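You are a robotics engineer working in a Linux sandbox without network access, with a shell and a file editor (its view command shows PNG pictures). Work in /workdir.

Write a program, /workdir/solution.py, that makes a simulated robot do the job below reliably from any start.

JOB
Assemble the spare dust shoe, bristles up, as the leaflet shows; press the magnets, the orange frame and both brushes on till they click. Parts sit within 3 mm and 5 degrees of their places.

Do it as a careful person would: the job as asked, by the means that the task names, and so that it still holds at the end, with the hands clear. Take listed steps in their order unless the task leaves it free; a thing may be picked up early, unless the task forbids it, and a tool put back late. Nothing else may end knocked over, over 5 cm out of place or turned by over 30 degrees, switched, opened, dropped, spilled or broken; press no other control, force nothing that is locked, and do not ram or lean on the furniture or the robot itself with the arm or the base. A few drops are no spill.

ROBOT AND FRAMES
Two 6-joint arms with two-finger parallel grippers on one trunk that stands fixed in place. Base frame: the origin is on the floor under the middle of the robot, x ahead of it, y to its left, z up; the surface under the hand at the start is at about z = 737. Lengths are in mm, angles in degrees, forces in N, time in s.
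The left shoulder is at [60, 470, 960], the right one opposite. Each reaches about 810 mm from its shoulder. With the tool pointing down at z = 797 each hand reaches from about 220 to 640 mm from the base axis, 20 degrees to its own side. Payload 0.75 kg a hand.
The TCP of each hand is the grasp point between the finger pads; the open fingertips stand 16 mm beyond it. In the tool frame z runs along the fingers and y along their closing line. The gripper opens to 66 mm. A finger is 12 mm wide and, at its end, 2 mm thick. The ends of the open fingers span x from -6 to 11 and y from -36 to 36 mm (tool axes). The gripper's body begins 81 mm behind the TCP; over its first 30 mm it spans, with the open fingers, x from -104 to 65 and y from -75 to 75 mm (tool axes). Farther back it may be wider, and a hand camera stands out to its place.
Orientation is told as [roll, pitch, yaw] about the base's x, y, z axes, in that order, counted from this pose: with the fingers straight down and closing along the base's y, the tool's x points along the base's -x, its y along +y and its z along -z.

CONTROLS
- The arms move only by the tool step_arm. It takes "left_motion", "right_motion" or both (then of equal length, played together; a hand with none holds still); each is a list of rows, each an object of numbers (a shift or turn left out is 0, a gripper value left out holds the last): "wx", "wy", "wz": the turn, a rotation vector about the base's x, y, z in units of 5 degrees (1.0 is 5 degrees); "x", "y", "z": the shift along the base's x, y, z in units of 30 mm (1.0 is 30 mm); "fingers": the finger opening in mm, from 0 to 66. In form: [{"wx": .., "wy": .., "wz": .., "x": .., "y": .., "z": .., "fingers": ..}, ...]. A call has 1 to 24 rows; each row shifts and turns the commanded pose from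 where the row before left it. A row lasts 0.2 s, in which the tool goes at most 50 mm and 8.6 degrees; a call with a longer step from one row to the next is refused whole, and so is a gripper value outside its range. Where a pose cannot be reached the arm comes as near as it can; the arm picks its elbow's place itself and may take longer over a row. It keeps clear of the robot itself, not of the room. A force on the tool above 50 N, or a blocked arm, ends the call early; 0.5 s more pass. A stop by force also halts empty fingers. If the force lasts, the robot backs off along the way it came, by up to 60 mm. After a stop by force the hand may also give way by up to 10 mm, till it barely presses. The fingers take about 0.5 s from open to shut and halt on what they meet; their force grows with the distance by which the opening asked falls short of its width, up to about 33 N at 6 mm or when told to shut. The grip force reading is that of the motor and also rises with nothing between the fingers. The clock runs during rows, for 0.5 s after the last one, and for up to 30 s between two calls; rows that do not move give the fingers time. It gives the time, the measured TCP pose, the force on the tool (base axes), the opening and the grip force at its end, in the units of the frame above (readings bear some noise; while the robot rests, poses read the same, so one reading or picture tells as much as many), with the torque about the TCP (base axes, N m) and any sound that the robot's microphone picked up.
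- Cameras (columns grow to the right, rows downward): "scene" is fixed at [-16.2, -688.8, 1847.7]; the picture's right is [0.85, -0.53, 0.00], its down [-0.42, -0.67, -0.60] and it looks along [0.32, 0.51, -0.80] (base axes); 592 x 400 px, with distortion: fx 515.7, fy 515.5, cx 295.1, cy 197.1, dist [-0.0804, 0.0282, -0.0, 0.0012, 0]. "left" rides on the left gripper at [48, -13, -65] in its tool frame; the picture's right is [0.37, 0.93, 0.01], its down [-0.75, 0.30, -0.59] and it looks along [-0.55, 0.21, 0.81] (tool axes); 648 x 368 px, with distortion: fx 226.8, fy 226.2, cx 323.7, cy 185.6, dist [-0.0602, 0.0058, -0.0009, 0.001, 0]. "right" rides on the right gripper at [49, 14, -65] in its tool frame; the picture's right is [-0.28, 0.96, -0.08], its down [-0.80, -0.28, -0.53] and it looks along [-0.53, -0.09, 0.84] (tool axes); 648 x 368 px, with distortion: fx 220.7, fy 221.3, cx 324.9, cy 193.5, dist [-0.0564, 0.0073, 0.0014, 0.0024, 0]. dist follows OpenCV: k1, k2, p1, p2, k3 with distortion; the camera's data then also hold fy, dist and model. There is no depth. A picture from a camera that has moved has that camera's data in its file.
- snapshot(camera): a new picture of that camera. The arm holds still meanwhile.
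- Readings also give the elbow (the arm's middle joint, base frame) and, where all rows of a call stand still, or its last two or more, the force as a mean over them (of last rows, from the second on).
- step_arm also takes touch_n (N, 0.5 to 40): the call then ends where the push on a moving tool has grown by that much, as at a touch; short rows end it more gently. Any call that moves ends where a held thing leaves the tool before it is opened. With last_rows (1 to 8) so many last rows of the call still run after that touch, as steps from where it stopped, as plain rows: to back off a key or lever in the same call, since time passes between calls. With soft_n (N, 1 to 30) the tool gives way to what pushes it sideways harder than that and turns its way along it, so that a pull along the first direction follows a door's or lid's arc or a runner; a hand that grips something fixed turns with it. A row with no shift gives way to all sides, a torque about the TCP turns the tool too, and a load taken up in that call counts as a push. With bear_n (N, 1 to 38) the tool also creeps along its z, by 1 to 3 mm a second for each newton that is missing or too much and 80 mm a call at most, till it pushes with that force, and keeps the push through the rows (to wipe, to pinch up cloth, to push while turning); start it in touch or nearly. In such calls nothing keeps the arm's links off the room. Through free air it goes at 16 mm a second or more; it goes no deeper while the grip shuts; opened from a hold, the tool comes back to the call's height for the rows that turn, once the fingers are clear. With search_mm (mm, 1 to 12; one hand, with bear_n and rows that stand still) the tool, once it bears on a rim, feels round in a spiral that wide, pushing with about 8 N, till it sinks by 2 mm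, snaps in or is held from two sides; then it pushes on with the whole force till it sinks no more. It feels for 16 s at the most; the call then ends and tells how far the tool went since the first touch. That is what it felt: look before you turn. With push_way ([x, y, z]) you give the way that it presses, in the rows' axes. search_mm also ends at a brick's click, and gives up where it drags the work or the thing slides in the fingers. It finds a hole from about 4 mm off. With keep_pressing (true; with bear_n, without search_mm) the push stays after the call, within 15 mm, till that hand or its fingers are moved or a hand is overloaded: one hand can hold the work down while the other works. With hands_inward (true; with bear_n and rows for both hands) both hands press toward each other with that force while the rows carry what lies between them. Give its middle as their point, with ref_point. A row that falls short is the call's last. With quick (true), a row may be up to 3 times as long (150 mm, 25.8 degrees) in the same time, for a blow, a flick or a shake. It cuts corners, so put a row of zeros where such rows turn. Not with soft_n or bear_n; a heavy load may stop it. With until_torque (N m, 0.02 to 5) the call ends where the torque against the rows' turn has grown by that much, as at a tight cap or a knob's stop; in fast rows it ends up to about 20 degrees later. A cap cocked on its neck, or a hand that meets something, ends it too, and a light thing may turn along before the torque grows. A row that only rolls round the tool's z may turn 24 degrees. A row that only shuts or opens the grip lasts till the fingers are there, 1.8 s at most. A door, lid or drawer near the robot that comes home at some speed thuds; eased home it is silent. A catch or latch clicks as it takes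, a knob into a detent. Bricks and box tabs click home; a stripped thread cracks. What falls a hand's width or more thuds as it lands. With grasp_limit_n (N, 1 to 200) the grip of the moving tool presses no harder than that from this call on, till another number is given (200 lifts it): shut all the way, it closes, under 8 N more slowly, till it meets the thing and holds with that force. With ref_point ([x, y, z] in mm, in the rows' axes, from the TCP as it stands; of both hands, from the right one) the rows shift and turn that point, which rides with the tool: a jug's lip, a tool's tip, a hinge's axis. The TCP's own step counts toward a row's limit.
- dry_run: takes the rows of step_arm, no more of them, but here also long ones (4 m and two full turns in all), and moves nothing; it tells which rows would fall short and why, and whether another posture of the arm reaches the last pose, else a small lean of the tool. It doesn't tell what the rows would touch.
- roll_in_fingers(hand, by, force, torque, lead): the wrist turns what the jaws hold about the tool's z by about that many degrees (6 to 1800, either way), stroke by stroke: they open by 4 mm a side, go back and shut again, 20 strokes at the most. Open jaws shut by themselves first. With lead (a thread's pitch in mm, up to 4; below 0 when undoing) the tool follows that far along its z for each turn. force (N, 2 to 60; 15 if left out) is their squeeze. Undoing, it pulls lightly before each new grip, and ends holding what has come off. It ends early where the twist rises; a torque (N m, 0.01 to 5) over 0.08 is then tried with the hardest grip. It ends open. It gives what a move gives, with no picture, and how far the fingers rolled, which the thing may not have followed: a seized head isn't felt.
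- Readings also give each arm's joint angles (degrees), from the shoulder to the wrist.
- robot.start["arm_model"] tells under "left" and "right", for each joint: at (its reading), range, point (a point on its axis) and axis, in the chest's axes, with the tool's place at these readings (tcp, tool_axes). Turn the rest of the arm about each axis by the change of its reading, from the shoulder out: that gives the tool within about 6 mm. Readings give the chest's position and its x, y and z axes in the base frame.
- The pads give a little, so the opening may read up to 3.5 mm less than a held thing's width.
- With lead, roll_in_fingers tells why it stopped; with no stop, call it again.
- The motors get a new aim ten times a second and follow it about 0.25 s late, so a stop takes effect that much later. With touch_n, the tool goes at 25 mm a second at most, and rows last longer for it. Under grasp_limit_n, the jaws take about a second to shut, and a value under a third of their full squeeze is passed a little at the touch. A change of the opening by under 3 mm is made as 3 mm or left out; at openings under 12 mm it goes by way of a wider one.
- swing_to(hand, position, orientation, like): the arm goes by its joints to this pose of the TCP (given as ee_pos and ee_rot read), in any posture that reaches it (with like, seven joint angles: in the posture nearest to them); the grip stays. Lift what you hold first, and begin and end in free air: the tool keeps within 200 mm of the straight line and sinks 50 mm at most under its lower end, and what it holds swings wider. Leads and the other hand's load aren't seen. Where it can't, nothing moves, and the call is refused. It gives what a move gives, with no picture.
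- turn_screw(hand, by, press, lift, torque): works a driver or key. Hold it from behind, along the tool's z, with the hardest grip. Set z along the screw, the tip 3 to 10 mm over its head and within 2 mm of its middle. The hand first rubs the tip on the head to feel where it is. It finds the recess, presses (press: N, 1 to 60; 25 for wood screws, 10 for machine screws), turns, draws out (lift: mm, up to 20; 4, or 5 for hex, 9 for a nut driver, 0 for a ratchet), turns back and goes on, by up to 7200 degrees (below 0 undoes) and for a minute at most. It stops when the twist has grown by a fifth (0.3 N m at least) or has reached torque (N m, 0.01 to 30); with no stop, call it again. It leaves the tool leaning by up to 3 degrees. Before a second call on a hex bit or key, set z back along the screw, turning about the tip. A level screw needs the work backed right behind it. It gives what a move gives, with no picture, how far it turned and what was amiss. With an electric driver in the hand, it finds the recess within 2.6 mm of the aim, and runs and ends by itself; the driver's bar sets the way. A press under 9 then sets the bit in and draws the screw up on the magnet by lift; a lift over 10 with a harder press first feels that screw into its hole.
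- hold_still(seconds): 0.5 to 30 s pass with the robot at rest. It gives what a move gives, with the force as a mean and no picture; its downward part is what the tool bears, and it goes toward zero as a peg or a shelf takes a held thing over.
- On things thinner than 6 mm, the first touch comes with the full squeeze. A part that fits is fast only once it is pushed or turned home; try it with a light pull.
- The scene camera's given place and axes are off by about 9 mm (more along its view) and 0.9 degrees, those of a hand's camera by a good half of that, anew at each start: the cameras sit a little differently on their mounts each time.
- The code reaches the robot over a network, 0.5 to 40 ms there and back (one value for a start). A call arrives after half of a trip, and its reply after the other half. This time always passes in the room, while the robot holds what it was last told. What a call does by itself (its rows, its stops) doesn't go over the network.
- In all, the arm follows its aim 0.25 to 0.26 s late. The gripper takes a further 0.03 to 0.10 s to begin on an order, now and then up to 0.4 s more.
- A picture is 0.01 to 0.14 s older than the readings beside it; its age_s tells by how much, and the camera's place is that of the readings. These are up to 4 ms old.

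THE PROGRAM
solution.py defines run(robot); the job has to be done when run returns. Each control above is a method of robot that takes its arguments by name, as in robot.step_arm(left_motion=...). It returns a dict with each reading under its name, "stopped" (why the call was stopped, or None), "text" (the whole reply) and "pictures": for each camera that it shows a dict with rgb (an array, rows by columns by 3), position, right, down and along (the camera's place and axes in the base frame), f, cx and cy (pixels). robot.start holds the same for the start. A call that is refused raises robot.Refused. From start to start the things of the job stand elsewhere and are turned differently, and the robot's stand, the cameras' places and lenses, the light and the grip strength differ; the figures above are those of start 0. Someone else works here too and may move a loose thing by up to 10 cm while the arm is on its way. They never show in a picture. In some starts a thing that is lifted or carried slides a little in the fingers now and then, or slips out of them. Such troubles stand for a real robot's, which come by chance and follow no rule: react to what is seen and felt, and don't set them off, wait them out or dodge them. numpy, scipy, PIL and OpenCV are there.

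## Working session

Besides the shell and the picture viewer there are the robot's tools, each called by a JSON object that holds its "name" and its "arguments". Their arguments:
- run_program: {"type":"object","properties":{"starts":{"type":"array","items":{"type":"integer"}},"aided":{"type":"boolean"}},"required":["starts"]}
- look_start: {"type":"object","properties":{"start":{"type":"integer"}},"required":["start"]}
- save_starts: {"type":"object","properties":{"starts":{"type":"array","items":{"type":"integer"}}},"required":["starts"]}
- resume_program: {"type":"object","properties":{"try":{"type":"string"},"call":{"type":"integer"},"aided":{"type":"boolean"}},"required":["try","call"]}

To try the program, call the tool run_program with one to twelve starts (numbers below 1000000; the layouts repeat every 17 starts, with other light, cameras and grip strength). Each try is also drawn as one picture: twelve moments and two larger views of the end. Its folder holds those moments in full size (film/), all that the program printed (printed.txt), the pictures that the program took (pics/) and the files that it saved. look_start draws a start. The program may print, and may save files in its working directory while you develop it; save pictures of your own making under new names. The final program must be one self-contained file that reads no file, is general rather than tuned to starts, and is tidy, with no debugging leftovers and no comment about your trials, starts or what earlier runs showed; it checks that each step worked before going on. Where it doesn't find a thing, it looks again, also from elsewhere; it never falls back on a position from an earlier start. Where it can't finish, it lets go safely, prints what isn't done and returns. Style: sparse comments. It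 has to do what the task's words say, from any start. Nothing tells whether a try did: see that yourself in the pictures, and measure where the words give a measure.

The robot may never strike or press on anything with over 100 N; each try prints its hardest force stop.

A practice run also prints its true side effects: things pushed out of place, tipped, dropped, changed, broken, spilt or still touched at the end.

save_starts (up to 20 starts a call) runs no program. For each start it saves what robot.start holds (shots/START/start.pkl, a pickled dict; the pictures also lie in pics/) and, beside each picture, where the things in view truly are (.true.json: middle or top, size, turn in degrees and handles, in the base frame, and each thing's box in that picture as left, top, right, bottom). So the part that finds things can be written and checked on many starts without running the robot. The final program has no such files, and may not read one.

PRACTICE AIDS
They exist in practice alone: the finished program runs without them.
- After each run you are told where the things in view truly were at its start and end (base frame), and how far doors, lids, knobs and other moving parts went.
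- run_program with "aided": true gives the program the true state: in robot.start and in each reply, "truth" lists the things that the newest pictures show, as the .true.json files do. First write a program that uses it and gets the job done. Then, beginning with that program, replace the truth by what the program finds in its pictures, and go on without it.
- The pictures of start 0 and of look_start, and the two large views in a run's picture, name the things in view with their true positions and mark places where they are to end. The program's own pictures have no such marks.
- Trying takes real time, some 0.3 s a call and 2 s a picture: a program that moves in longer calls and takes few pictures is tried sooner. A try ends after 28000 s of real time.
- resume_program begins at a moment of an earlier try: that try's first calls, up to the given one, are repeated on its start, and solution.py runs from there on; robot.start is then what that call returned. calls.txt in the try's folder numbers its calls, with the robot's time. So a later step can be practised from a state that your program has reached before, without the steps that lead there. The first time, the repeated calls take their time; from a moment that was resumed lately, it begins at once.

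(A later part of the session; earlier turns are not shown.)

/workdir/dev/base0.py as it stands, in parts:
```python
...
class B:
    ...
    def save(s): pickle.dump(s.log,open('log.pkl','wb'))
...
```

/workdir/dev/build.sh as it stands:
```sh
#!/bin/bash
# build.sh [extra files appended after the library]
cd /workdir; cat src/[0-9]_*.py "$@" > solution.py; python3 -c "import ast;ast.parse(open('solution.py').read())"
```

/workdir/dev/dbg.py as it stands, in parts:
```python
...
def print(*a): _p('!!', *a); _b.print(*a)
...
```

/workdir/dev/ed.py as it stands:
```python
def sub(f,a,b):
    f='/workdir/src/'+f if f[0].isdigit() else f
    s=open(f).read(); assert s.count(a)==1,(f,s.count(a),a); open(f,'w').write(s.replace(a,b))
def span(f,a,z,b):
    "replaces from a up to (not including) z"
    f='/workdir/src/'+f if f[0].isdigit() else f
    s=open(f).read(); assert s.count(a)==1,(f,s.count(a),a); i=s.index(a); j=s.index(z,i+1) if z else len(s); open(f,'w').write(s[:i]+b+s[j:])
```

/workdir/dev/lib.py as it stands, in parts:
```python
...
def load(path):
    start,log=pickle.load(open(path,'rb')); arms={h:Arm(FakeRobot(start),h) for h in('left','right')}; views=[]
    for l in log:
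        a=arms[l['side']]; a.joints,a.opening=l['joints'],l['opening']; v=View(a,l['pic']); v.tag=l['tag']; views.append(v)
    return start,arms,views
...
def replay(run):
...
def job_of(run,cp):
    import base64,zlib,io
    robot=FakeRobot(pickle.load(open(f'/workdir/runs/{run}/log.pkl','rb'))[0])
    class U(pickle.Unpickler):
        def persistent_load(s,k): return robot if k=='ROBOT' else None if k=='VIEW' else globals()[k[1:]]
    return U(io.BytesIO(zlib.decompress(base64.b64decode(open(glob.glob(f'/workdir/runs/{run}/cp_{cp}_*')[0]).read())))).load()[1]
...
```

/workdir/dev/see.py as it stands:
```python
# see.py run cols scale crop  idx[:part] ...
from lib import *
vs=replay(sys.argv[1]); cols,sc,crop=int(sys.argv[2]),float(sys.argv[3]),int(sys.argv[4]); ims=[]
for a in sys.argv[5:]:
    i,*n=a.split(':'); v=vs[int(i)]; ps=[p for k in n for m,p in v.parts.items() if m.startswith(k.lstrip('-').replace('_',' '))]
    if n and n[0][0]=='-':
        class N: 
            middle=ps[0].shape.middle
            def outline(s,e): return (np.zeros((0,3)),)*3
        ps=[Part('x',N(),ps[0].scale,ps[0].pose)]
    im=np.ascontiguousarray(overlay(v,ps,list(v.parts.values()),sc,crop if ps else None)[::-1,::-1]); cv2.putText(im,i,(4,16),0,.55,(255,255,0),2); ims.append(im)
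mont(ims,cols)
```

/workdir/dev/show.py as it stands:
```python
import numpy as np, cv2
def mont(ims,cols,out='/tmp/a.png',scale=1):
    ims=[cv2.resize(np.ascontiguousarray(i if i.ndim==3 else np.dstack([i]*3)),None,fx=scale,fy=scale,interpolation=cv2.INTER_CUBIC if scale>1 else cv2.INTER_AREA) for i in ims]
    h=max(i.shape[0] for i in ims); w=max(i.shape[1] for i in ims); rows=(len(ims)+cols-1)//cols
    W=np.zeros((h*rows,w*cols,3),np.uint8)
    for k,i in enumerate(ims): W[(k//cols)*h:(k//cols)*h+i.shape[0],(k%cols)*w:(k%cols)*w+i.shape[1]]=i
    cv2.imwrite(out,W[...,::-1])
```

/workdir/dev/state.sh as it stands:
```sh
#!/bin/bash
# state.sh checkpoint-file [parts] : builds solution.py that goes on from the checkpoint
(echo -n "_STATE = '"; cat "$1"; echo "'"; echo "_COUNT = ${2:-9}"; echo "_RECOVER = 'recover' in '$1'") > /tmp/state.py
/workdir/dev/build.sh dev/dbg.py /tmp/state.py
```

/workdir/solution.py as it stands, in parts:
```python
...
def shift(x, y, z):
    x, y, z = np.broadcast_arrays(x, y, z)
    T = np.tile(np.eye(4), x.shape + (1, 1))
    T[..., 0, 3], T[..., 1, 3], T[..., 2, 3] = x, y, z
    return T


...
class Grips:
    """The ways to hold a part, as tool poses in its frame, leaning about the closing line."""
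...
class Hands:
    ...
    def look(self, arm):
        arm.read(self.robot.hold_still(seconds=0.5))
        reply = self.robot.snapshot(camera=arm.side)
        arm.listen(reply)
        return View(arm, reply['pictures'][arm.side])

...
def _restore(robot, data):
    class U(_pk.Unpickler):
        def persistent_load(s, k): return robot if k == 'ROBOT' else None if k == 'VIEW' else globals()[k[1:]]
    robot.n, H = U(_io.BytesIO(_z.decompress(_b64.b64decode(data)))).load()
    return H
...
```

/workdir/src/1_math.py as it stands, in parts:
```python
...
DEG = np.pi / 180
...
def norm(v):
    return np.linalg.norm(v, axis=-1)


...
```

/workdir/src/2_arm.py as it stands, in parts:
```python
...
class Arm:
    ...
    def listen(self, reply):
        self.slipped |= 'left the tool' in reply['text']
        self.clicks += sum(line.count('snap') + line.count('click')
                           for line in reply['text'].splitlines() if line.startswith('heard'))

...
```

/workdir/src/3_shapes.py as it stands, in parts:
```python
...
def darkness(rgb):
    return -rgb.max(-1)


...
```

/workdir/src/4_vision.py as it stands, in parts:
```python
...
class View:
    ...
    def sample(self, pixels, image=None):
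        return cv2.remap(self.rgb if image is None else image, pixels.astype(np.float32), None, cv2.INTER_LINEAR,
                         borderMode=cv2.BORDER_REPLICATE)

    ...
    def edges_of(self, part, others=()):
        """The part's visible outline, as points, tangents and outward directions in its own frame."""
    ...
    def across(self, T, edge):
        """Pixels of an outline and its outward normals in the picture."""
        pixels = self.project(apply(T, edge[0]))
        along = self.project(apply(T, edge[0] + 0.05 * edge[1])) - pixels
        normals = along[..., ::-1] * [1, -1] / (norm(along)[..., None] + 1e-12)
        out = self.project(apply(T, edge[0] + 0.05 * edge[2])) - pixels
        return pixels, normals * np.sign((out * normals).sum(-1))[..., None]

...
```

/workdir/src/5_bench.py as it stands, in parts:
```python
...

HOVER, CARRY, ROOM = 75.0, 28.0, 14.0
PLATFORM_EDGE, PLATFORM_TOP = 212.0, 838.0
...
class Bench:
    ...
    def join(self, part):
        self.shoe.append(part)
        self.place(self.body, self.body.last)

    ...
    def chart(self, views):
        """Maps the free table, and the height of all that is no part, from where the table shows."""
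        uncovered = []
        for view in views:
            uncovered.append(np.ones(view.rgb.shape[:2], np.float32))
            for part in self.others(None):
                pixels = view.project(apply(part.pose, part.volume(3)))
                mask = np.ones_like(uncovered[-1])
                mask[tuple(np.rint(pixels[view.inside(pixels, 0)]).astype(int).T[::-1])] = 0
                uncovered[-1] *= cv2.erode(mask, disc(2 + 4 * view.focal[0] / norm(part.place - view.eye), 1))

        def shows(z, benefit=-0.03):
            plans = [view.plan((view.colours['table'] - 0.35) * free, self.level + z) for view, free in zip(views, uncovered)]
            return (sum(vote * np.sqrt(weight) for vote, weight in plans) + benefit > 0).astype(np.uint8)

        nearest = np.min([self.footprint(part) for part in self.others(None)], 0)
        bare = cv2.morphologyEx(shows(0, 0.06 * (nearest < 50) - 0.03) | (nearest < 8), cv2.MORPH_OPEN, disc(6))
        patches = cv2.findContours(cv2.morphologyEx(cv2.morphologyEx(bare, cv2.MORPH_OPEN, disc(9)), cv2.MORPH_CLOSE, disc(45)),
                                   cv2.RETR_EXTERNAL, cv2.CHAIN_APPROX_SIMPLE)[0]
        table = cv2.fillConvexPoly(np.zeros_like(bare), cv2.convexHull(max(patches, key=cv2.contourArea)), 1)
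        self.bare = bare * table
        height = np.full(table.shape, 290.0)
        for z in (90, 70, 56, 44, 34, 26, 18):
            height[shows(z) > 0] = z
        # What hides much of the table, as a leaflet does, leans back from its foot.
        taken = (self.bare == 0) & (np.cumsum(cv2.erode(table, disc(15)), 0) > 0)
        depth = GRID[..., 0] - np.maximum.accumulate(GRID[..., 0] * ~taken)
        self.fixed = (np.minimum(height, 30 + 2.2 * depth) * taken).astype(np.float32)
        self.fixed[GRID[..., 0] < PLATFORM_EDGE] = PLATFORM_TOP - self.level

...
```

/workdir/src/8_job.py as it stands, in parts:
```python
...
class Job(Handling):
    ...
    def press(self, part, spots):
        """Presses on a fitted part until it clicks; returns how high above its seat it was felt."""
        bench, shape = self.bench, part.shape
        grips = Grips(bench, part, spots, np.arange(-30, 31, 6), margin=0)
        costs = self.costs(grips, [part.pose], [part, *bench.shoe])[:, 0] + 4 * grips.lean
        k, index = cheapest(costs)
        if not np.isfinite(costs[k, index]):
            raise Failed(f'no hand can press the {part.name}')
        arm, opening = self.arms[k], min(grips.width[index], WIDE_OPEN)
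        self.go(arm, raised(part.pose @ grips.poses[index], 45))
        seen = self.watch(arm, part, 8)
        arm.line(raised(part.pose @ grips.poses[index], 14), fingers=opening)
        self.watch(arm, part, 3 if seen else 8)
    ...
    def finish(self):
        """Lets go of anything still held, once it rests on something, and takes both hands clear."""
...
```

View /tmp/a.png

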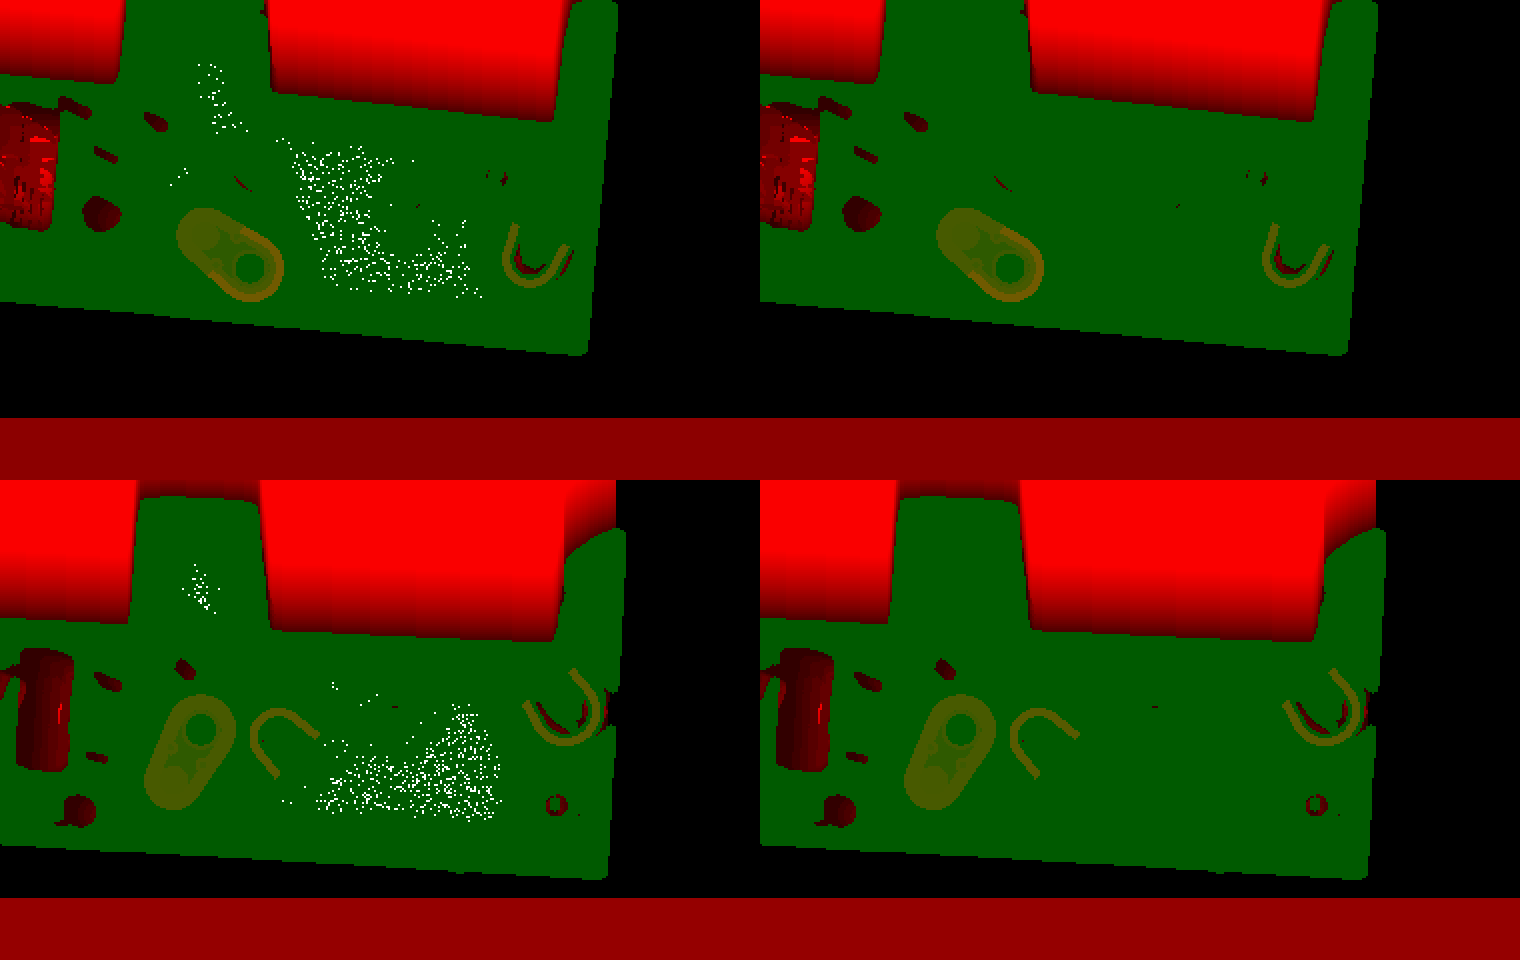

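```bash
cd /workdir/dev && python3 - <<'E'
from ed import *
sub('5_bench.py',"        self.bare = bare * table\n","        self.bare = cv2.medianBlur(bare | (nearest < SHADOW), 3) * table\n")
sub('5_bench.py',"HOVER, CARRY, ROOM = 75.0, 28.0, 14.0","HOVER, CARRY, ROOM, SHADOW = 75.0, 28.0, 14.0, 27.0")
E
sed -n '/CHECKPOINT narrow/,$p' ../runs/022_start4/out.txt | cut -c1-150; grep -A8 "SURPRISE #23" ../runs/022_start4/out.txt; rm -f /tmp/a.png; python3 see.py 022_start4 3 1 0 23:narrow 30:-body 31:-body 94:narrow 102:narrow 110:narrow
```

```text
CHECKPOINT narrow brush 496 
PICK narrow brush right at [ 515. -127.] grip [ 96. -37.   3.] lean 24 call 496
   track #94 narrow brush  LOST
   width 10.0 closed 10.6 lifted 66.0
!! Trying again: the narrow brush is not where it was.
CHECKPOINT recover 504 
CONFIRM #101 narrow brush [ 515. -127.] True Brush [ 514.4 -127.2  741.1] dz 0.0 tilt 0.0
PICK narrow brush right at [ 514. -127.] grip [ 86. -38.   3.] lean 24 call 530
   track #102 narrow brush  LOST
   width 10.0 closed 10.6 lifted 66.0
!! Trying again: the narrow brush is not where it was.
CHECKPOINT recover 535 
CONFIRM #109 narrow brush [ 514. -127.] True Brush [ 514.5 -127.   741.1] dz 0.0 tilt 0.0
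PICK narrow brush right at [ 514. -127.] grip [106. -33.   3.] lean 12 call 560
   track #110 narrow brush  LOST
   width 10.0 closed 10.6 lifted 66.0
!! Trying again: the narrow brush is not where it was.
CHECKPOINT recover 565 
CONFIRM #117 narrow brush [ 514. -127.] True Brush [ 514.1 -127.4  741.1] dz 0.0 tilt 0.0
PICK narrow brush right at [ 514. -127.] grip [125.   0.   1.] lean 0 call 591
   track #118 narrow brush  [ 0.56  0.24 -0.34] share 0.92 n 103
   track #119 narrow brush  [-0.05  0.23 -0.39] share 0.85 n 82
   settle x1 [ 0.45  0.66  0.26  0.02  0.16 -0.  ]
   held #120 [-0.48 -0.05 -0.54  1.13  1.48 -2.17]
   width 10.0 closed 9.4 lifted 9.4
PUT narrow brush [330. -18.] 62
!! Trying again: no free way for the right hand.
PUT narrow brush [381.  30.] -174
   held #122 [-0.06  0.03 -0.17 -0.06 -0.61 -0.16]
CHECKPOINT recover 613 
PICK narrow brush left at [381.  30.] grip [124. -10.   1.] lean 0 call 632
   track #129 narrow brush  [ 2.36  1.16 -0.33] share 0.81 n 76
   track #130 narrow brush  [-0.14 -0.11 -0.11] share 0.80 n 86
   settle x1 [-0.34  0.02  0.08  0.17  0.03  0.16]
   held #131 [ 1.77  0.18 -4.6   1.    5.41 -1.05]
   width 10.0 closed 9.4 lifted 9.4
INSERT narrow brush call 644
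   held #132 [ 0.19 -0.28 -0.47  0.56  0.68 -0.08]
   track #132 frame  [-0.27 -0.07 -0.25] share 0.71 n 58
   held #133 [ 0.2  -0.05 -0.21  0.23  0.46 -0.08]
   track #133 frame  [ 0.51 -0.1  -0.06] share 0.96 n 45
   settle x4 [ 1.89 -0.36  0.74 -0.15 -0.14 -0.1 ]
   peck [ 1.4  -1.28 -1.21 -0.36 -0.22  0.07] F 9
   peck [-0.84 -1.17 -1.4  -0.11 -0.09  0.1 ] F 8
   peck [-0.84 -0.34  0.57 -0.15  0.04 -0.09] F 10
   peck [ 1.57  0.58  0.89 -0.26 -0.19  0.16] F 10
   held #134 [-0.04  0.61  1.48 -0.82  0.23  0.15]
   track #134 frame  [-2.23  2.54 -0.47] share 0.77 n 40
   settle x3 [ 0.12 -0.62 -0.43 -0.14 -0.12  0.1 ]
   peck [-0.39 -0.1  -5.22  0.01  0.01  0.11] F 4
   bear 8 [-0.16 -0.15 -9.1   0.05 -0.11  0.13] F 14 open 9.4
PRESS narrow brush 82 call 671
   track #135 frame  LOST
   track #135 body  [-1.28  0.82  0.46] share 1.00 n 32
   track #136 frame  LOST
   track #136 body  [ 0.43 -0.09 -0.39] share 1.00 n 39
   settle x2 [ 0.1   0.23 -0.71  0.09  0.02 -0.16]
   bear 8 [  0.25   0.23 -17.31  -0.02  -0.13   0.14] F 13 open 53.0
   TEXT t=1192 heard: snap
   bear 17 [  0.11   0.08 -18.51  -0.06  -0.05   0.11] F 20 open 52.8
   HEIGHT -13.5
!! The dust shoe is assembled.
cpu 88
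   SURPRISE #23 the narrow brush has moved
   width 19.9 closed 0.0 lifted 36.0
!! Trying again: the narrow brush has moved.
CHECKPOINT recover 91 
CONFIRM #30 narrow brush [448. -66.] False Brush
CONFIRM #31 narrow brush [ 515. -127.] True Brush [ 514.6 -127.   741.1] dz 0.0 tilt 0.0
CONFIRM #32 first magnet [369. -80.] True LyingMagnet [369.3 -79.8 743.1] dz 0.0 tilt 0.0
CONFIRM #33 second magnet [370. -17.] True LyingMagnet [369.5 -16.4 743.1] dz 0.0 tilt 0.0
PICK wide brush left at [414. 387.] grip [ 19. -45.   3.] lean 12 call 122
```

View /tmp/a.png

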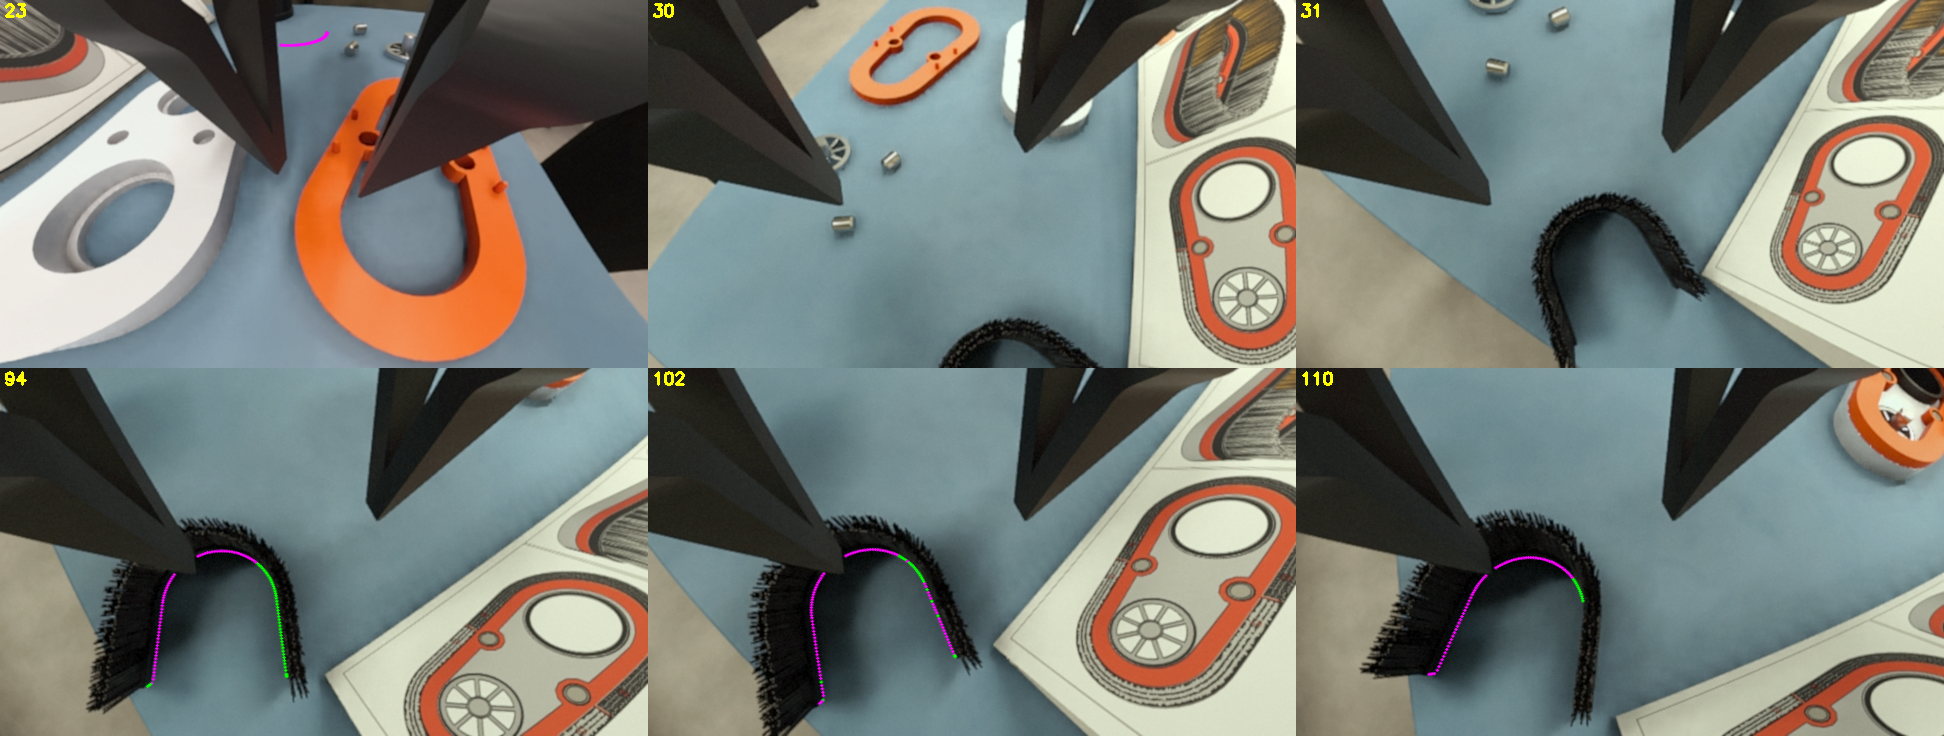

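```bash
cd /workdir/dev && cat > y.py <<'E'
from lib import *
vs=replay('022_start4')
for i in (94,110):
    v=vs[i]; p=v.parts['narrow brush']; e=v.edges_of(p); px,n=v.across(p.pose,e)
    steps=np.arange(-4,4.01,.25); prof=darkness(v.sample(px[:,None]+n[:,None]*steps[None,:,None])); sl=-4*gaussian_filter1d(prof,2.6,axis=1,order=1)
    print(np.c_[sl[:,6:-6].max(1),steps[6:-6][sl[:,6:-6].argmax(1)],-prof[:,0],-prof[:,-1]][::6].T.round(1))
j=job_of('022_start4',565)
M=pickle.load(open('../runs/022_start4/moves.pkl','rb'))
for m in M:
    if 596<m['call']<612: print(m['call'],(m['q']/DEG).round(),m['T'][:3,3].round())
E
python3 y.py
```

```text
[[15.5 14.8 15.3 14.5 15.4 13.5 11.1  3.2  2.4  2.6  1.3  0.4  2.1  3.9  3.   2.1  8.4 14.5 20.3]
 [ 0.   0.   0.  -0.2 -0.2  0.  -0.2 -1.2 -2.  -2.  -2.5  2.2  2.2 -1.2 -1.8 -1.5 -2.  -2.   0.2]
 [17.6 29.2 14.1  9.6  5.2 11.9 16.4  7.   1.9  1.8  1.8  4.9  3.3  6.2  5.1  3.8  5.6 11.1 14. ]
 [61.4 58.6 54.2 51.7 51.  49.3 47.1 16.3  5.1  4.7  1.7  3.2 11.9 16.8 14.1 10.  28.9 55.3 68. ]]
[[11.6  8.6  2.9  1.8  2.1  0.7  0.3  0.9  1.2  1.2  1.7  4.2  2.6  2.8]
 [-0.2  0.  -1.5 -2.5 -2.5  1.2 -0.2 -1.2 -0.8 -0.5  0.8 -1.2 -0.5 -1. ]
 [ 7.9 18.  10.9  0.3  1.2  3.8  3.8  3.4  2.2  3.3  3.3  3.4  3.   4.3]
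 [44.9 41.3 15.3  2.   3.   1.9  2.   3.   6.4  5.6 10.7 21.4 12.9 16.7]]
598 [ 40.  56.  58.  -0.  64. -24.] [ 486. -111.  761.]
599 [ 40.  57.  57.  -0.  64. -24.] [ 485. -110.  755.]
600 [ 40.  57.  57.  -0.  63. -24.] [ 487. -110.  755.]
603 [ 40.  54.  57.  -1.  66. -24.] [ 486. -110.  780.]
604 [ 40.  52.  57.  -0.  69. -24.] [ 486. -110.  800.]
607 [ 60.  58.  48.   2.  70. -32.] [343.  32. 783.]
610 [ 60.  61.  48.   1.  69. -31.] [348.  29. 763.]
611 [ 60.  62.  46.   1.  69. -31.] [349.  31. 755.]
```

```bash
cd /workdir/dev && rm -f /tmp/a.png; python3 see.py 022_start12 3 1 0 64:collar 82:frame:body 86:frame:body:wide 88:frame:body; cp /tmp/a.png /tmp/b.png;  python3 see.py 022_start7 3 1 0 75:body 76:body 51:collar; python3 -c "
from PIL import Image; a=Image.open('/tmp/b.png'); b=Image.open('/tmp/a.png'); a.paste(b.crop((0,0,1296,368)),(648,368)); a.save('/tmp/a.png')"; sed -n '/CHECKPOINT frame/,/CHECKPOINT wide/p' ../runs/022_start7/out.txt | cut -c1-120
```

```text
CHECKPOINT frame 366 
PICK frame left at [345.  30.] grip [ 46. -32.   1.] lean 0 call 366
   track #72 frame  [-0.   -0.19 -0.13] share 0.99 n 139
   track #73 frame  [0.17 0.29 0.07] share 0.90 n 147
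   settle x3 [ 0.95  0.51 -0.1   0.    0.   -0.01]
   held #74 [-0.28  0.2  -0.05 -0.09 -0.16  0.12]
   width 28.6 closed 27.9 lifted 27.9
INSERT frame call 381
   held #75 [-0.19  0.02  0.27  0.37 -0.21  0.26]
   track #75 body  LOST
   held #76 [ 0.02  0.01 -0.08 -0.1   0.02 -0.04]
   track #76 body  LOST
   settle x3 [-0.39  0.54  0.54  0.07 -0.11  0.32]
   peck [ 0.82  0.45 -7.11 -0.16 -0.37  0.2 ] F 2
   bear 8 [  0.32   0.35 -12.23  -0.14  -0.24   0.25] F 11 open 27.9
PRESS frame 44 call 397
   track #77 frame  [1.91 0.25 0.02] share 0.74 n 108
   track #78 frame  [ 0.26 -0.06 -0.11] share 0.62 n 114
   settle x2 [-0.54  0.32  0.26  0.14  0.06 -0.02]
   TEXT t=741 heard: pop
   TEXT t=742 heard: snap
   bear 8 [ 2.53  0.92 -3.32 -0.2  -0.51 -0.04] F 12 open 65.7
   HEIGHT 1.7
CHECKPOINT wide brush 409 
```

View /tmp/a.png

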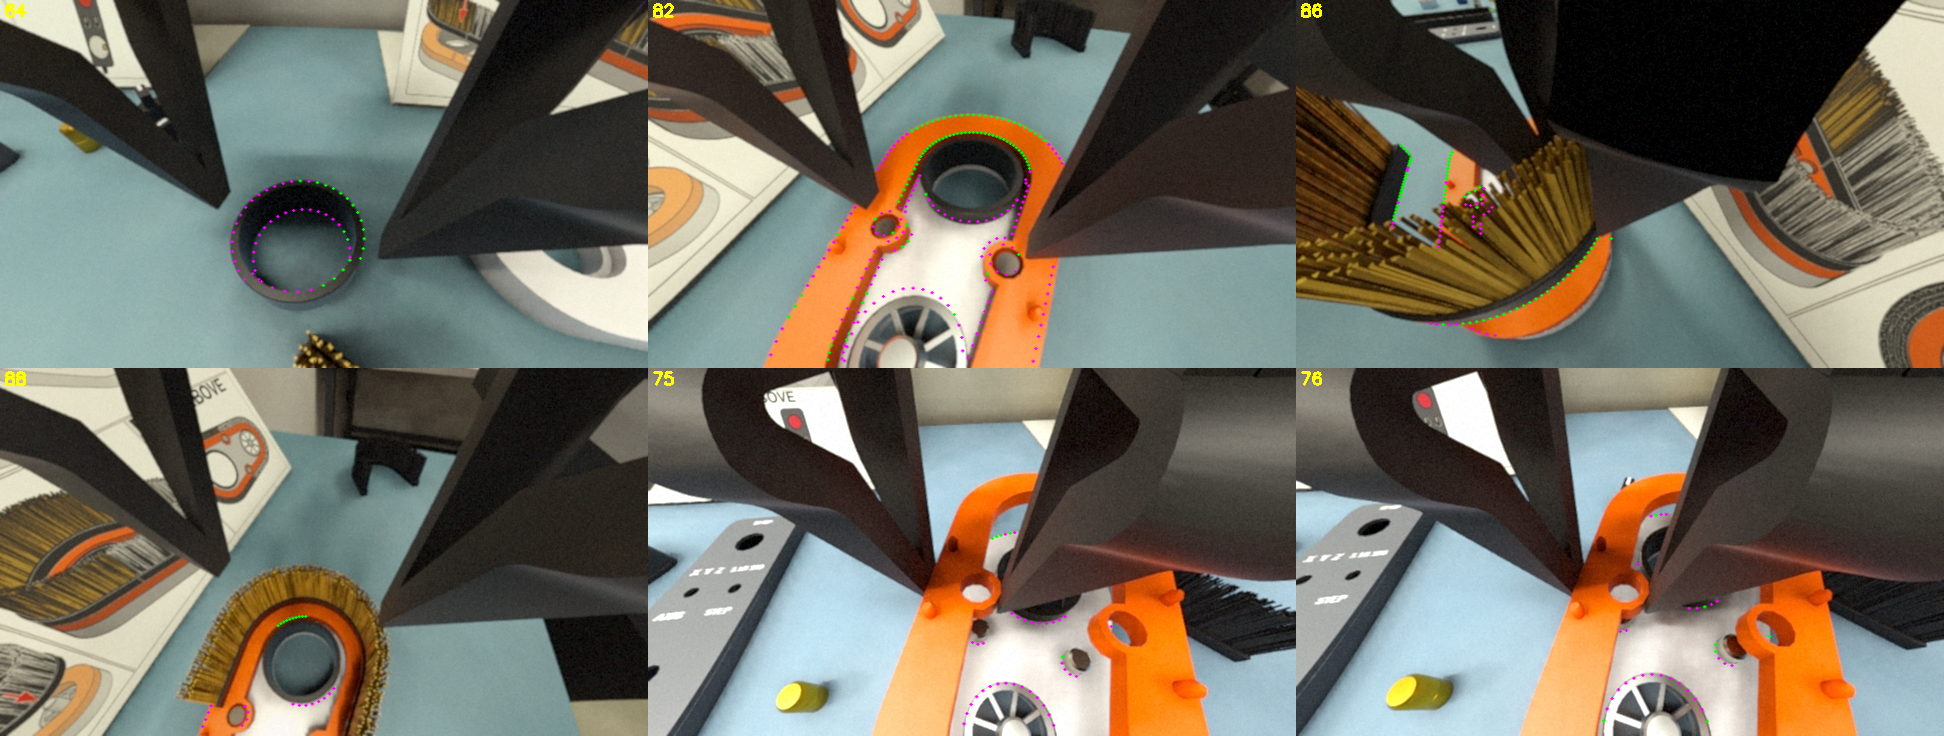

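```bash
cd /workdir && grep -c pop runs/*/out.txt | grep -v ":0"; grep -B6 -A4 "pop" runs/022_start12/out.txt | cut -c1-130; grep -h "heard" runs/0[12]*/out.txt | sed 's/.*heard: //' | sort | uniq -c
```

```text
runs/022_start12/out.txt:2
runs/022_start7/out.txt:1
INSERT second magnet call 286
   track #61 body  [-0.33 -1.86  0.37] share 0.76 n 77
   track #62 body  [ 0.09 -0.16  0.13] share 0.74 n 64
   settle x4 [-0.41 -0.21  1.37  0.19  0.04 -0.09]
   peck [ 0.71 -0.31 -4.7   0.23 -0.28 -0.18] F 3
   TEXT t=540 heard: snap
   TEXT t=542 heard: pop
   bear 8 [ 1.01 -0.49 -8.13 -0.   -0.21 -0.1 ] F 13 open 10.3
CHECKPOINT collar 302 
PICK collar left at [438. 380.] grip [ 0.  0. 13.] lean 0 call 302
   track #63 collar  [ 0.51 -0.54 -0.  ] share 0.62 n 37
--
   track #81 frame  [ 1.48 -2.7  -0.88] share 0.56 n 118
   track #82 frame  LOST
   track #82 body  [-0.75  2.    1.75] share 0.85 n 28
   settle x3 [ 0.31 -0.02  0.74  0.09 -0.06  0.13]
   bear 8 [ 1.18  0.4  -2.22 -0.25 -0.13  0.12] F 12 open 65.3
   bear 17 [ 0.9   0.54 -2.23 -0.17  0.01  0.23] F 21 open 65.3
   TEXT t=740 heard: snap, pop
   bear 24 [ 0.94  1.11 -3.32 -0.13  0.05  0.19] F 26 open 65.3
   HEIGHT 1.7
CHECKPOINT wide brush 428 
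PICK wide brush left at [336. 366.] grip [-33. -33.   1.] lean 0 call 428
      2 pop
     62 snap
      1 snap, pop
      1 thud
      1 thud, thud
```

```bash
cd /workdir/dev && cat > tr.py <<'E'
# tr.py run from to : true heights relative to body
import pickle,sys,numpy as np
st,log=pickle.load(open(f'/workdir/runs/{sys.argv[1]}/log.pkl','rb'))
if len(sys.argv)<3: print([l['truth'] for l in log if l['truth']][-1]); sys.exit()
for i in range(int(sys.argv[2]),min(len(log),int(sys.argv[3]))):
    t=log[i]['truth']
    if not t: continue
    t=t if isinstance(t,list) else t['things']
    b=[x for x in t if 'body' in x['name']]
    if not b: continue
    b=b[0]; a=np.radians(b['turn']) if 'turn' in b else 0; R=np.array([[np.cos(a),np.sin(a),0],[-np.sin(a),np.cos(a),0],[0,0,1]])
    print(i,b['middle'],[(x['name'].split()[-2][:4]+x['name'].split()[-1][:2],(R@(np.array(x['middle'])-b['middle'])).round(1).tolist()) for x in t if x is not b and np.linalg.norm(np.array(x['middle'])-b['middle'])<70])
E
python3 tr.py 022_start12 | cut -c1-1500; grep -h "TEXT" ../runs/020_start12/out.txt | head
```

```text
[{'name': 'dust shoe body', 'centre': [442.0, 203.0, 754.0], 'size': [181.0, 103.0, 16.0], 'yaw': 87.0, 'tilt': 0, 'foot_top_z': [746.0, 762.0]}, {'name': 'spindle collar', 'centre': [440.0, 164.0, 761.0], 'size': [56.0, 56.0, 22.0], 'yaw': -25.0, 'tilt': 0, 'foot_top_z': [750.0, 771.0]}, {'name': 'hose grille', 'centre': [444.0, 251.0, 766.0], 'size': [43.0, 43.0, 21.0], 'yaw': 87.0, 'tilt': 0, 'foot_top_z': [756.0, 776.0]}, {'name': 'magnet plug', 'centre': [470.0, 207.0, 764.0], 'size': [12.0, 12.0, 15.0], 'yaw': 62.0, 'tilt': 0, 'foot_top_z': [757.0, 772.0]}, {'name': 'magnet plug', 'centre': [415.0, 211.0, 763.0], 'size': [12.0, 12.0, 15.0], 'yaw': 28.0, 'tilt': 0, 'foot_top_z':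 [756.0, 770.0]}, {'name': 'brush frame', 'centre': [442.0, 203.0, 770.0], 'size': [181.0, 103.0, 17.0], 'yaw': 86.0, 'tilt': 0, 'foot_top_z': [762.0, 778.0]}, {'name': 'wide brush', 'centre': [439.0, 160.0, 794.0], 'size': [96.0, 103.0, 44.0], 'yaw': 86.0, 'tilt': 0, 'foot_top_z': [772.0, 816.0]}, {'name': 'narrow brush', 'centre': [445.0, 251.0, 795.0], 'size': [83.0, 93.0, 44.0], 'yaw': 86.0, 'tilt': 0, 'foot_top_z': [773.0, 817.0]}, {'name': 'leaflet', 'centre': [644.0, 98.0, 878.0], 'size': [420.0, 193.0, 265.0], 'yaw': -94.0, 'tilt': 0, 'foot_top_z': [746.0, 1011.0]}, {'name': 'selector knob', 'centre': [500.0, 479.0, 757.0], 'size': [20.0, 21.0, 23.0], 'yaw': -111.0, 'tilt': 0, 'foot_top_z': [746.0, 769.0]}, {'name': 'jog wheel', 'centre': [341.0, 484.0, 757.0], 'size': [51.0, 51.0, 22.0], 
   TEXT t=344 heard: snap
   TEXT t=485 heard: snap
   TEXT t=671 heard: snap
   TEXT t=741 heard: snap
```

```bash
cd /workdir/dev && cat > tr.py <<'E'
# tr.py run from to : true places relative to body
import pickle,sys,numpy as np
st,log=pickle.load(open(f'/workdir/runs/{sys.argv[1]}/log.pkl','rb'))
last=None
for i in range(int(sys.argv[2]),min(len(log),int(sys.argv[3]))):
    t=log[i]['truth'] or []
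    b=[x for x in t if 'body' in x['name']]
    if not b: continue
    b=b[0]; a=np.radians(b['yaw']); R=np.array([[np.cos(a),np.sin(a)],[-np.sin(a),np.cos(a)]])
    s='%s %s '%(b['centre'],b['yaw'])+' | '.join('%s %s z%s t%s'%(x['name'].split()[-2][:4],(R@(np.array(x['centre'])-b['centre'])[:2]).round().astype(int).tolist(),(np.array(x['foot_top_z'])-b['foot_top_z'][0]).astype(int).tolist(),x['tilt']) for x in t if x is not b and np.linalg.norm(np.array(x['centre'])-b['centre'])<80)
    if s!=last: print(i,s)
    last=s
E
python3 tr.py 022_start12 60 90; echo;  python3 tr.py 022_start7 72 82
```

```text
60 [436.0, 207.0, 754.0] 87.0 magn [7, 28] z[10, 25] t0
61 [436.0, 207.0, 754.0] 87.0 magn [7, -27] z[49, 64] t0 | magn [7, 28] z[10, 25] t0
62 [436.0, 207.0, 754.0] 87.0 magn [5, -26] z[30, 45] t0 | magn [7, 28] z[10, 25] t0
63 [436.0, 208.0, 754.0] 88.0 magn [6, -28] z[11, 26] t0 | magn [6, 27] z[10, 25] t0
66 [436.0, 208.0, 754.0] 88.0 spin [-42, 2] z[51, 73] t1 | magn [6, -28] z[11, 26] t0 | magn [6, 27] z[10, 25] t0
67 [436.0, 208.0, 754.0] 88.0 spin [-39, -1] z[30, 53] t1 | magn [6, -28] z[11, 26] t0 | magn [6, 27] z[10, 25] t0
68 [436.0, 207.0, 754.0] 88.0 spin [-39, 0] z[4, 25] t0 | magn [6, -28] z[11, 26] t0 | magn [7, 27] z[10, 25] t0
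70 [437.0, 207.0, 754.0] 88.0 spin [-39, 1] z[4, 25] t0 | magn [6, -28] z[11, 26] t0 | magn [6, 28] z[10, 25] t0
72 [437.0, 207.0, 754.0] 88.0 spin [-39, 1] z[4, 25] t0 | hose [47, 4] z[46, 67] t0 | magn [6, -28] z[11, 26] t0 | magn [6, 28] z[10, 25] t0
73 [437.0, 207.0, 754.0] 88.0 spin [-39, 1] z[4, 25] t0 | hose [48, 1] z[29, 50] t0 | magn [6, -28] z[11, 26] t0 | magn [6, 28] z[10, 25] t0
74 [437.0, 206.0, 754.0] 88.0 spin [-39, 1] z[4, 25] t0 | hose [48, 0] z[10, 30] t0 | magn [6, -28] z[11, 26] t0 | magn [7, 27] z[10, 25] t0
76 [437.0, 206.0, 754.0] 88.0 spin [-39, 0] z[4, 25] t0 | hose [47, 0] z[10, 30] t0 | magn [6, -28] z[11, 26] t0 | magn [7, 27] z[10, 25] t0
79 [437.0, 206.0, 754.0] 88.0 spin [-39, 0] z[4, 25] t0 | hose [47, 0] z[10, 30] t0 | magn [6, -28] z[11, 26] t0 | magn [7, 27] z[10, 25] t0 | brus [1, 0] z[56, 75] t1
80 [437.0, 206.0, 754.0] 88.0 spin [-39, 0] z[4, 25] t0 | hose [47, 0] z[10, 30] t0 | magn [6, -28] z[11, 26] t0 | magn [7, 27] z[10, 25] t0 | brus [1, -2] z[40, 58] t0
81 [438.0, 205.0, 754.0] 87.0 spin [-39, 0] z[4, 25] t0 | hose [48, 1] z[10, 30] t0 | magn [6, -28] z[11, 26] t0 | magn [7, 28] z[10, 25] t0 | brus [0, 0] z[17, 34] t0
83 [438.0, 205.0, 754.0] 87.0 spin [-39, 0] z[4, 25] t0 | hose [48, 1] z[10, 30] t0 | magn [6, -28] z[11, 26] t0 | magn [7, 27] z[10, 24] t0 | brus [0, 0] z[16, 32] t0
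87 [438.0, 205.0, 754.0] 87.0 spin [-39, 0] z[4, 25] t0 | hose [48, 1] z[10, 30] t0 | magn [6, -28] z[11, 26] t0 | magn [7, 27] z[10, 24] t0 | brus [0, 0] z[16, 32] t0 | wide [-42, 1] z[47, 93] t1
88 [438.0, 206.0, 754.0] 87.0 spin [-39, 1] z[4, 25] t0 | hose [47, 0] z[10, 30] t0 | magn [5, -27] z[11, 26] t0 | magn [7, 28] z[10, 24] t0 | brus [0, 1] z[16, 32] t0 | wide [-42, 2] z[27, 71] t0

72 [432.0, 402.0, 738.0] 151.0 spin [-39, 0] z[4, 26] t0 | hose [48, -1] z[10, 31] t0 | magn [6, 28] z[10, 25] t0 | magn [7, -28] z[10, 25] t180
75 [432.0, 402.0, 738.0] 151.0 spin [-39, 0] z[4, 26] t0 | hose [48, -1] z[10, 31] t0 | magn [6, 28] z[10, 25] t0 | magn [7, -28] z[10, 25] t180 | brus [1, -3] z[58, 76] t0
76 [432.0, 402.0, 738.0] 151.0 spin [-39, 0] z[4, 26] t0 | hose [48, -1] z[10, 31] t0 | magn [6, 28] z[10, 25] t0 | magn [7, -28] z[10, 25] t180 | brus [0, 1] z[40, 59] t1
77 [432.0, 403.0, 738.0] 151.0 spin [-39, 0] z[4, 26] t0 | hose [48, 0] z[10, 31] t0 | magn [6, 28] z[10, 25] t0 | magn [7, -27] z[10, 25] t180 | brus [1, 0] z[17, 34] t0
79 [433.0, 403.0, 738.0] 151.0 spin [-39, 0] z[4, 26] t0 | hose [48, 0] z[10, 31] t0 | magn [6, 28] z[10, 25] t0 | magn [7, -27] z[10, 25] t180 | brus [0, 0] z[17, 34] t0
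```

```bash
cd /workdir/dev && python3 - <<'E'
from ed import *
sub('2_arm.py',"""        self.clicks += sum(line.count('snap') + line.count('click')
                           for line in reply['text'].splitlines() if line.startswith('heard'))""","""        heard = ' '.join(line for line in reply['text'].splitlines() if line.startswith('heard'))
        self.clicks += heard.count('snap') + heard.count('click') - heard.count('pop')""")
sub('8_job.py',"""        grips = Grips(bench, part, spots, np.arange(-30, 31, 6), margin=0)
""","""        sunk = part.is_magnet and bench.frame in bench.shoe
        grips = Grips(bench, part, spots, (-24, -16, 16, 24) if sunk else np.arange(-30, 31, 6), margin=0)
        if sunk:
            grips.poses = grips.poses @ shift(4 * np.sign(grips.poses[:, 2, 0]), 0, 0)
""")
E
cat > /tmp/exp.py <<'E'
def _resumed(robot):
    job = _restore(robot, _STATE); b = job.bench
    job.clicked = lambda part: False
    globals()['PRESS_FORCES'] = (8, 17, 24)
    for m in b.magnets + [b.frame]:
        job.press(m, m.shape.presses[0]); job.look(job.working)
    job.finish()
E
cd ..; dev/state.sh runs/022_start12/cp_428_widebrush.z; cat /tmp/exp.py >> solution.py
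```

```text
(no output)
```

{"name": "resume_program", "arguments": {"try": "022_start12", "call": 428, "aided": true}}

```text
start 12: the program ran to its end; ended at 816 s after 50 calls; force stops 0; side effects: none; picture: runs/023_start12/film.png
truly, at the start (base frame, mm): dust shoe body middle [425.0, 59.0, 754.0], turned -85.0 degrees; spindle collar middle [433.0, 383.0, 757.0], turned 68.0 degrees; hose grille middle [290.0, -46.0, 756.0], turned 4.0 degrees; magnet plug middle [331.0, -162.0, 752.0], turned 116.0 degrees; magnet plug middle [473.0, 202.0, 752.0], turned -138.0 degrees; brush frame middle [300.0, 94.0, 754.0], turned -90.0 degrees; wide brush middle [362.0, 289.0, 768.0], turned 40.0 degrees; narrow brush middle [396.0, -121.0, 768.0], turned -60.0 degrees; jog wheel middle [341.0, 484.0, 757.0], turned -72.0 degrees; selector knob middle [500.0, 479.0, 757.0], turned -111.0 degrees; crank handle middle [506.0, 546.0, 756.0], turned -39.0 degrees; selector knob middle [547.0, 515.0, 757.0], turned -48.0 degrees; leaflet middle [644.0, 98.0, 878.0], turned -94.0 degrees; front shell middle [419.0, 634.0, 752.0], turned -99.0 degrees; controller case middle [416.0, 728.0, 756.0], turned -96.0 degrees
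truly, at the end (base frame, mm): dust shoe body middle [439.0, 204.0, 754.0], turned 87.0 degrees; spindle collar middle [437.0, 165.0, 761.0], turned -25.0 degrees; hose grille middle [442.0, 252.0, 766.0], turned 87.0 degrees; magnet plug middle [467.0, 209.0, 763.0], turned 63.0 degrees; magnet plug middle [412.0, 212.0, 763.0], turned 28.0 degrees; brush frame middle [439.0, 204.0, 770.0], turned 86.0 degrees; wide brush middle [330.0, 364.0, 768.0], turned 53.0 degrees; narrow brush middle [396.0, -121.0, 768.0], turned -60.0 degrees; jog wheel middle [341.0, 484.0, 757.0], turned -72.0 degrees; front shell middle [419.0, 634.0, 752.0], turned -99.0 degrees; selector knob middle [500.0, 479.0, 757.0], turned -111.0 degrees; crank handle middle [506.0, 546.0, 756.0], turned -39.0 degrees; selector knob middle [547.0, 515.0, 757.0], turned -48.0 degrees; controller case middle [416.0, 728.0, 756.0], turned -96.0 degrees
```

```bash
cd /workdir && cut -c1-120 runs/023_start12/out.txt; cd dev; python3 tr.py 023_start12 0 20
```

```text
PRESS first magnet 0.0 call 428
   track #0 frame  [-0.03 -0.17 -1.11] share 0.78 n 165
   track #1 frame  [0.53 0.21 0.38] share 0.58 n 69
   settle x1 [ 0.21 -0.18  0.03  0.16 -0.32  0.19]
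   TEXT t=754 heard: snap
   bear 8 [ 0.39  1.3  -4.68  0.01 -0.31  0.33] F 13 open 0.0
   bear 17 [ 0.48  1.34 -4.71 -0.09 -0.38  0.29] F 22 open 0.0
   bear 24 [ 0.56  1.49 -4.71 -0.14 -0.42  0.53] F 30 open 0.0
   HEIGHT 0.3
PRESS second magnet 0.0 call 443
   track #3 frame  [-0.53  1.06 -0.21] share 0.68 n 121
   track #4 frame  [0.12 0.44 0.34] share 0.57 n 111
   settle x2 [ 0.    0.34  0.55  0.06 -0.03  0.  ]
   TEXT t=777 heard: snap
   bear 8 [ 2.51  0.24 -4.55  0.   -0.36  0.28] F 13 open 0.0
   bear 17 [ 2.67  0.33 -4.53 -0.02 -0.39  0.38] F 22 open 0.0
   bear 24 [ 2.61  0.55 -4.44 -0.2  -0.34  0.55] F 30 open 0.0
   HEIGHT 0.6
PRESS frame 44 call 459
   track #6 frame  [ 0.42 -1.84 -0.58] share 0.80 n 161
   track #7 frame  [ 0.24 -0.25 -0.07] share 0.63 n 127
   settle x3 [-0.31  0.21 -0.64 -0.1   0.36  0.11]
   TEXT t=802 heard: pop
   TEXT t=803 heard: pop
   bear 8 [ 0.42 -0.52 -3.38 -0.22 -0.11  0.19] F 14 open 65.5
   bear 17 [ 0.66 -0.43 -3.43 -0.33 -0.11  0.15] F 25 open 65.5
   bear 24 [ 0.75 -0.36 -3.42 -0.34 -0.11  0.16] F 30 open 65.5
   HEIGHT 1.6
cpu 2
0 [438.0, 205.0, 754.0] 87.0 spin [-39, 0] z[4, 25] t0 | hose [48, 1] z[10, 30] t0 | magn [6, -28] z[11, 26] t0 | magn [7, 27] z[10, 24] t0 | brus [0, 0] z[16, 32] t0
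2 [438.0, 205.0, 754.0] 87.0 spin [-39, 0] z[4, 25] t0 | hose [48, 1] z[10, 30] t0 | magn [6, -28] z[11, 26] t0 | magn [7, 27] z[10, 25] t0 | brus [0, 0] z[16, 32] t0
5 [438.0, 205.0, 754.0] 87.0 spin [-39, 0] z[4, 25] t0 | hose [48, 0] z[10, 30] t0 | magn [6, -28] z[10, 25] t0 | magn [7, 27] z[10, 25] t0 | brus [0, 0] z[16, 32] t0
8 [439.0, 204.0, 754.0] 87.0 spin [-39, 0] z[4, 25] t0 | hose [48, 0] z[10, 30] t0 | magn [6, -28] z[10, 24] t0 | magn [7, 27] z[10, 24] t0 | brus [0, 0] z[16, 32] t0
```

```bash
cd /workdir && cat > /tmp/exp.py <<'E'
def _resumed(robot):
    job = _restore(robot, _STATE); b = job.bench
    job.clicked = lambda part: False
    def magnets():
        globals()['PRESS_FORCES'] = (8,)
        for m in b.magnets: job.press(m, m.shape.presses[0])
        globals()['PRESS_FORCES'] = (8, 17, 24, 35)
    magnets()
    for x in (30, 62, 35, 44):
        job.press(b.frame, [(x, 0, 10, np.pi / 2, 72)])
    magnets()
    job.finish()
E
dev/state.sh runs/022_start12/cp_428_widebrush.z; cat /tmp/exp.py >> solution.py
```

```text
(no output)
```

{"name": "resume_program", "arguments": {"try": "022_start12", "call": 428, "aided": true}}

```text
start 12: the program ran to its end; ended at 898 s after 108 calls; force stops 0; side effects: none; picture: runs/024_start12/film.png
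truly, at the start (base frame, mm): dust shoe body middle [425.0, 59.0, 754.0], turned -85.0 degrees; spindle collar middle [433.0, 383.0, 757.0], turned 68.0 degrees; hose grille middle [290.0, -46.0, 756.0], turned 4.0 degrees; magnet plug middle [331.0, -162.0, 752.0], turned 116.0 degrees; magnet plug middle [473.0, 202.0, 752.0], turned -138.0 degrees; brush frame middle [300.0, 94.0, 754.0], turned -90.0 degrees; wide brush middle [362.0, 289.0, 768.0], turned 40.0 degrees; narrow brush middle [396.0, -121.0, 768.0], turned -60.0 degrees; jog wheel middle [341.0, 484.0, 757.0], turned -72.0 degrees; selector knob middle [500.0, 479.0, 757.0], turned -111.0 degrees; crank handle middle [506.0, 546.0, 756.0], turned -39.0 degrees; selector knob middle [547.0, 515.0, 757.0], turned -48.0 degrees; leaflet middle [644.0, 98.0, 878.0], turned -94.0 degrees; front shell middle [419.0, 634.0, 752.0], turned -99.0 degrees; controller case middle [416.0, 728.0, 756.0], turned -96.0 degrees
truly, at the end (base frame, mm): dust shoe body middle [439.0, 205.0, 754.0], turned 87.0 degrees; spindle collar middle [436.0, 166.0, 761.0], turned -25.0 degrees; hose grille middle [441.0, 253.0, 766.0], turned 87.0 degrees; magnet plug middle [467.0, 210.0, 763.0], turned 63.0 degrees; brush frame middle [439.0, 205.0, 770.0], turned 86.0 degrees; wide brush middle [330.0, 364.0, 768.0], turned 53.0 degrees; narrow brush middle [396.0, -121.0, 768.0], turned -60.0 degrees; jog wheel middle [341.0, 484.0, 757.0], turned -72.0 degrees; front shell middle [419.0, 634.0, 752.0], turned -99.0 degrees; selector knob middle [500.0, 479.0, 757.0], turned -111.0 degrees; crank handle middle [506.0, 546.0, 756.0], turned -39.0 degrees; selector knob middle [547.0, 515.0, 757.0], turned -48.0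 degrees; controller case middle [416.0, 728.0, 756.0], turned -96.0 degrees
```

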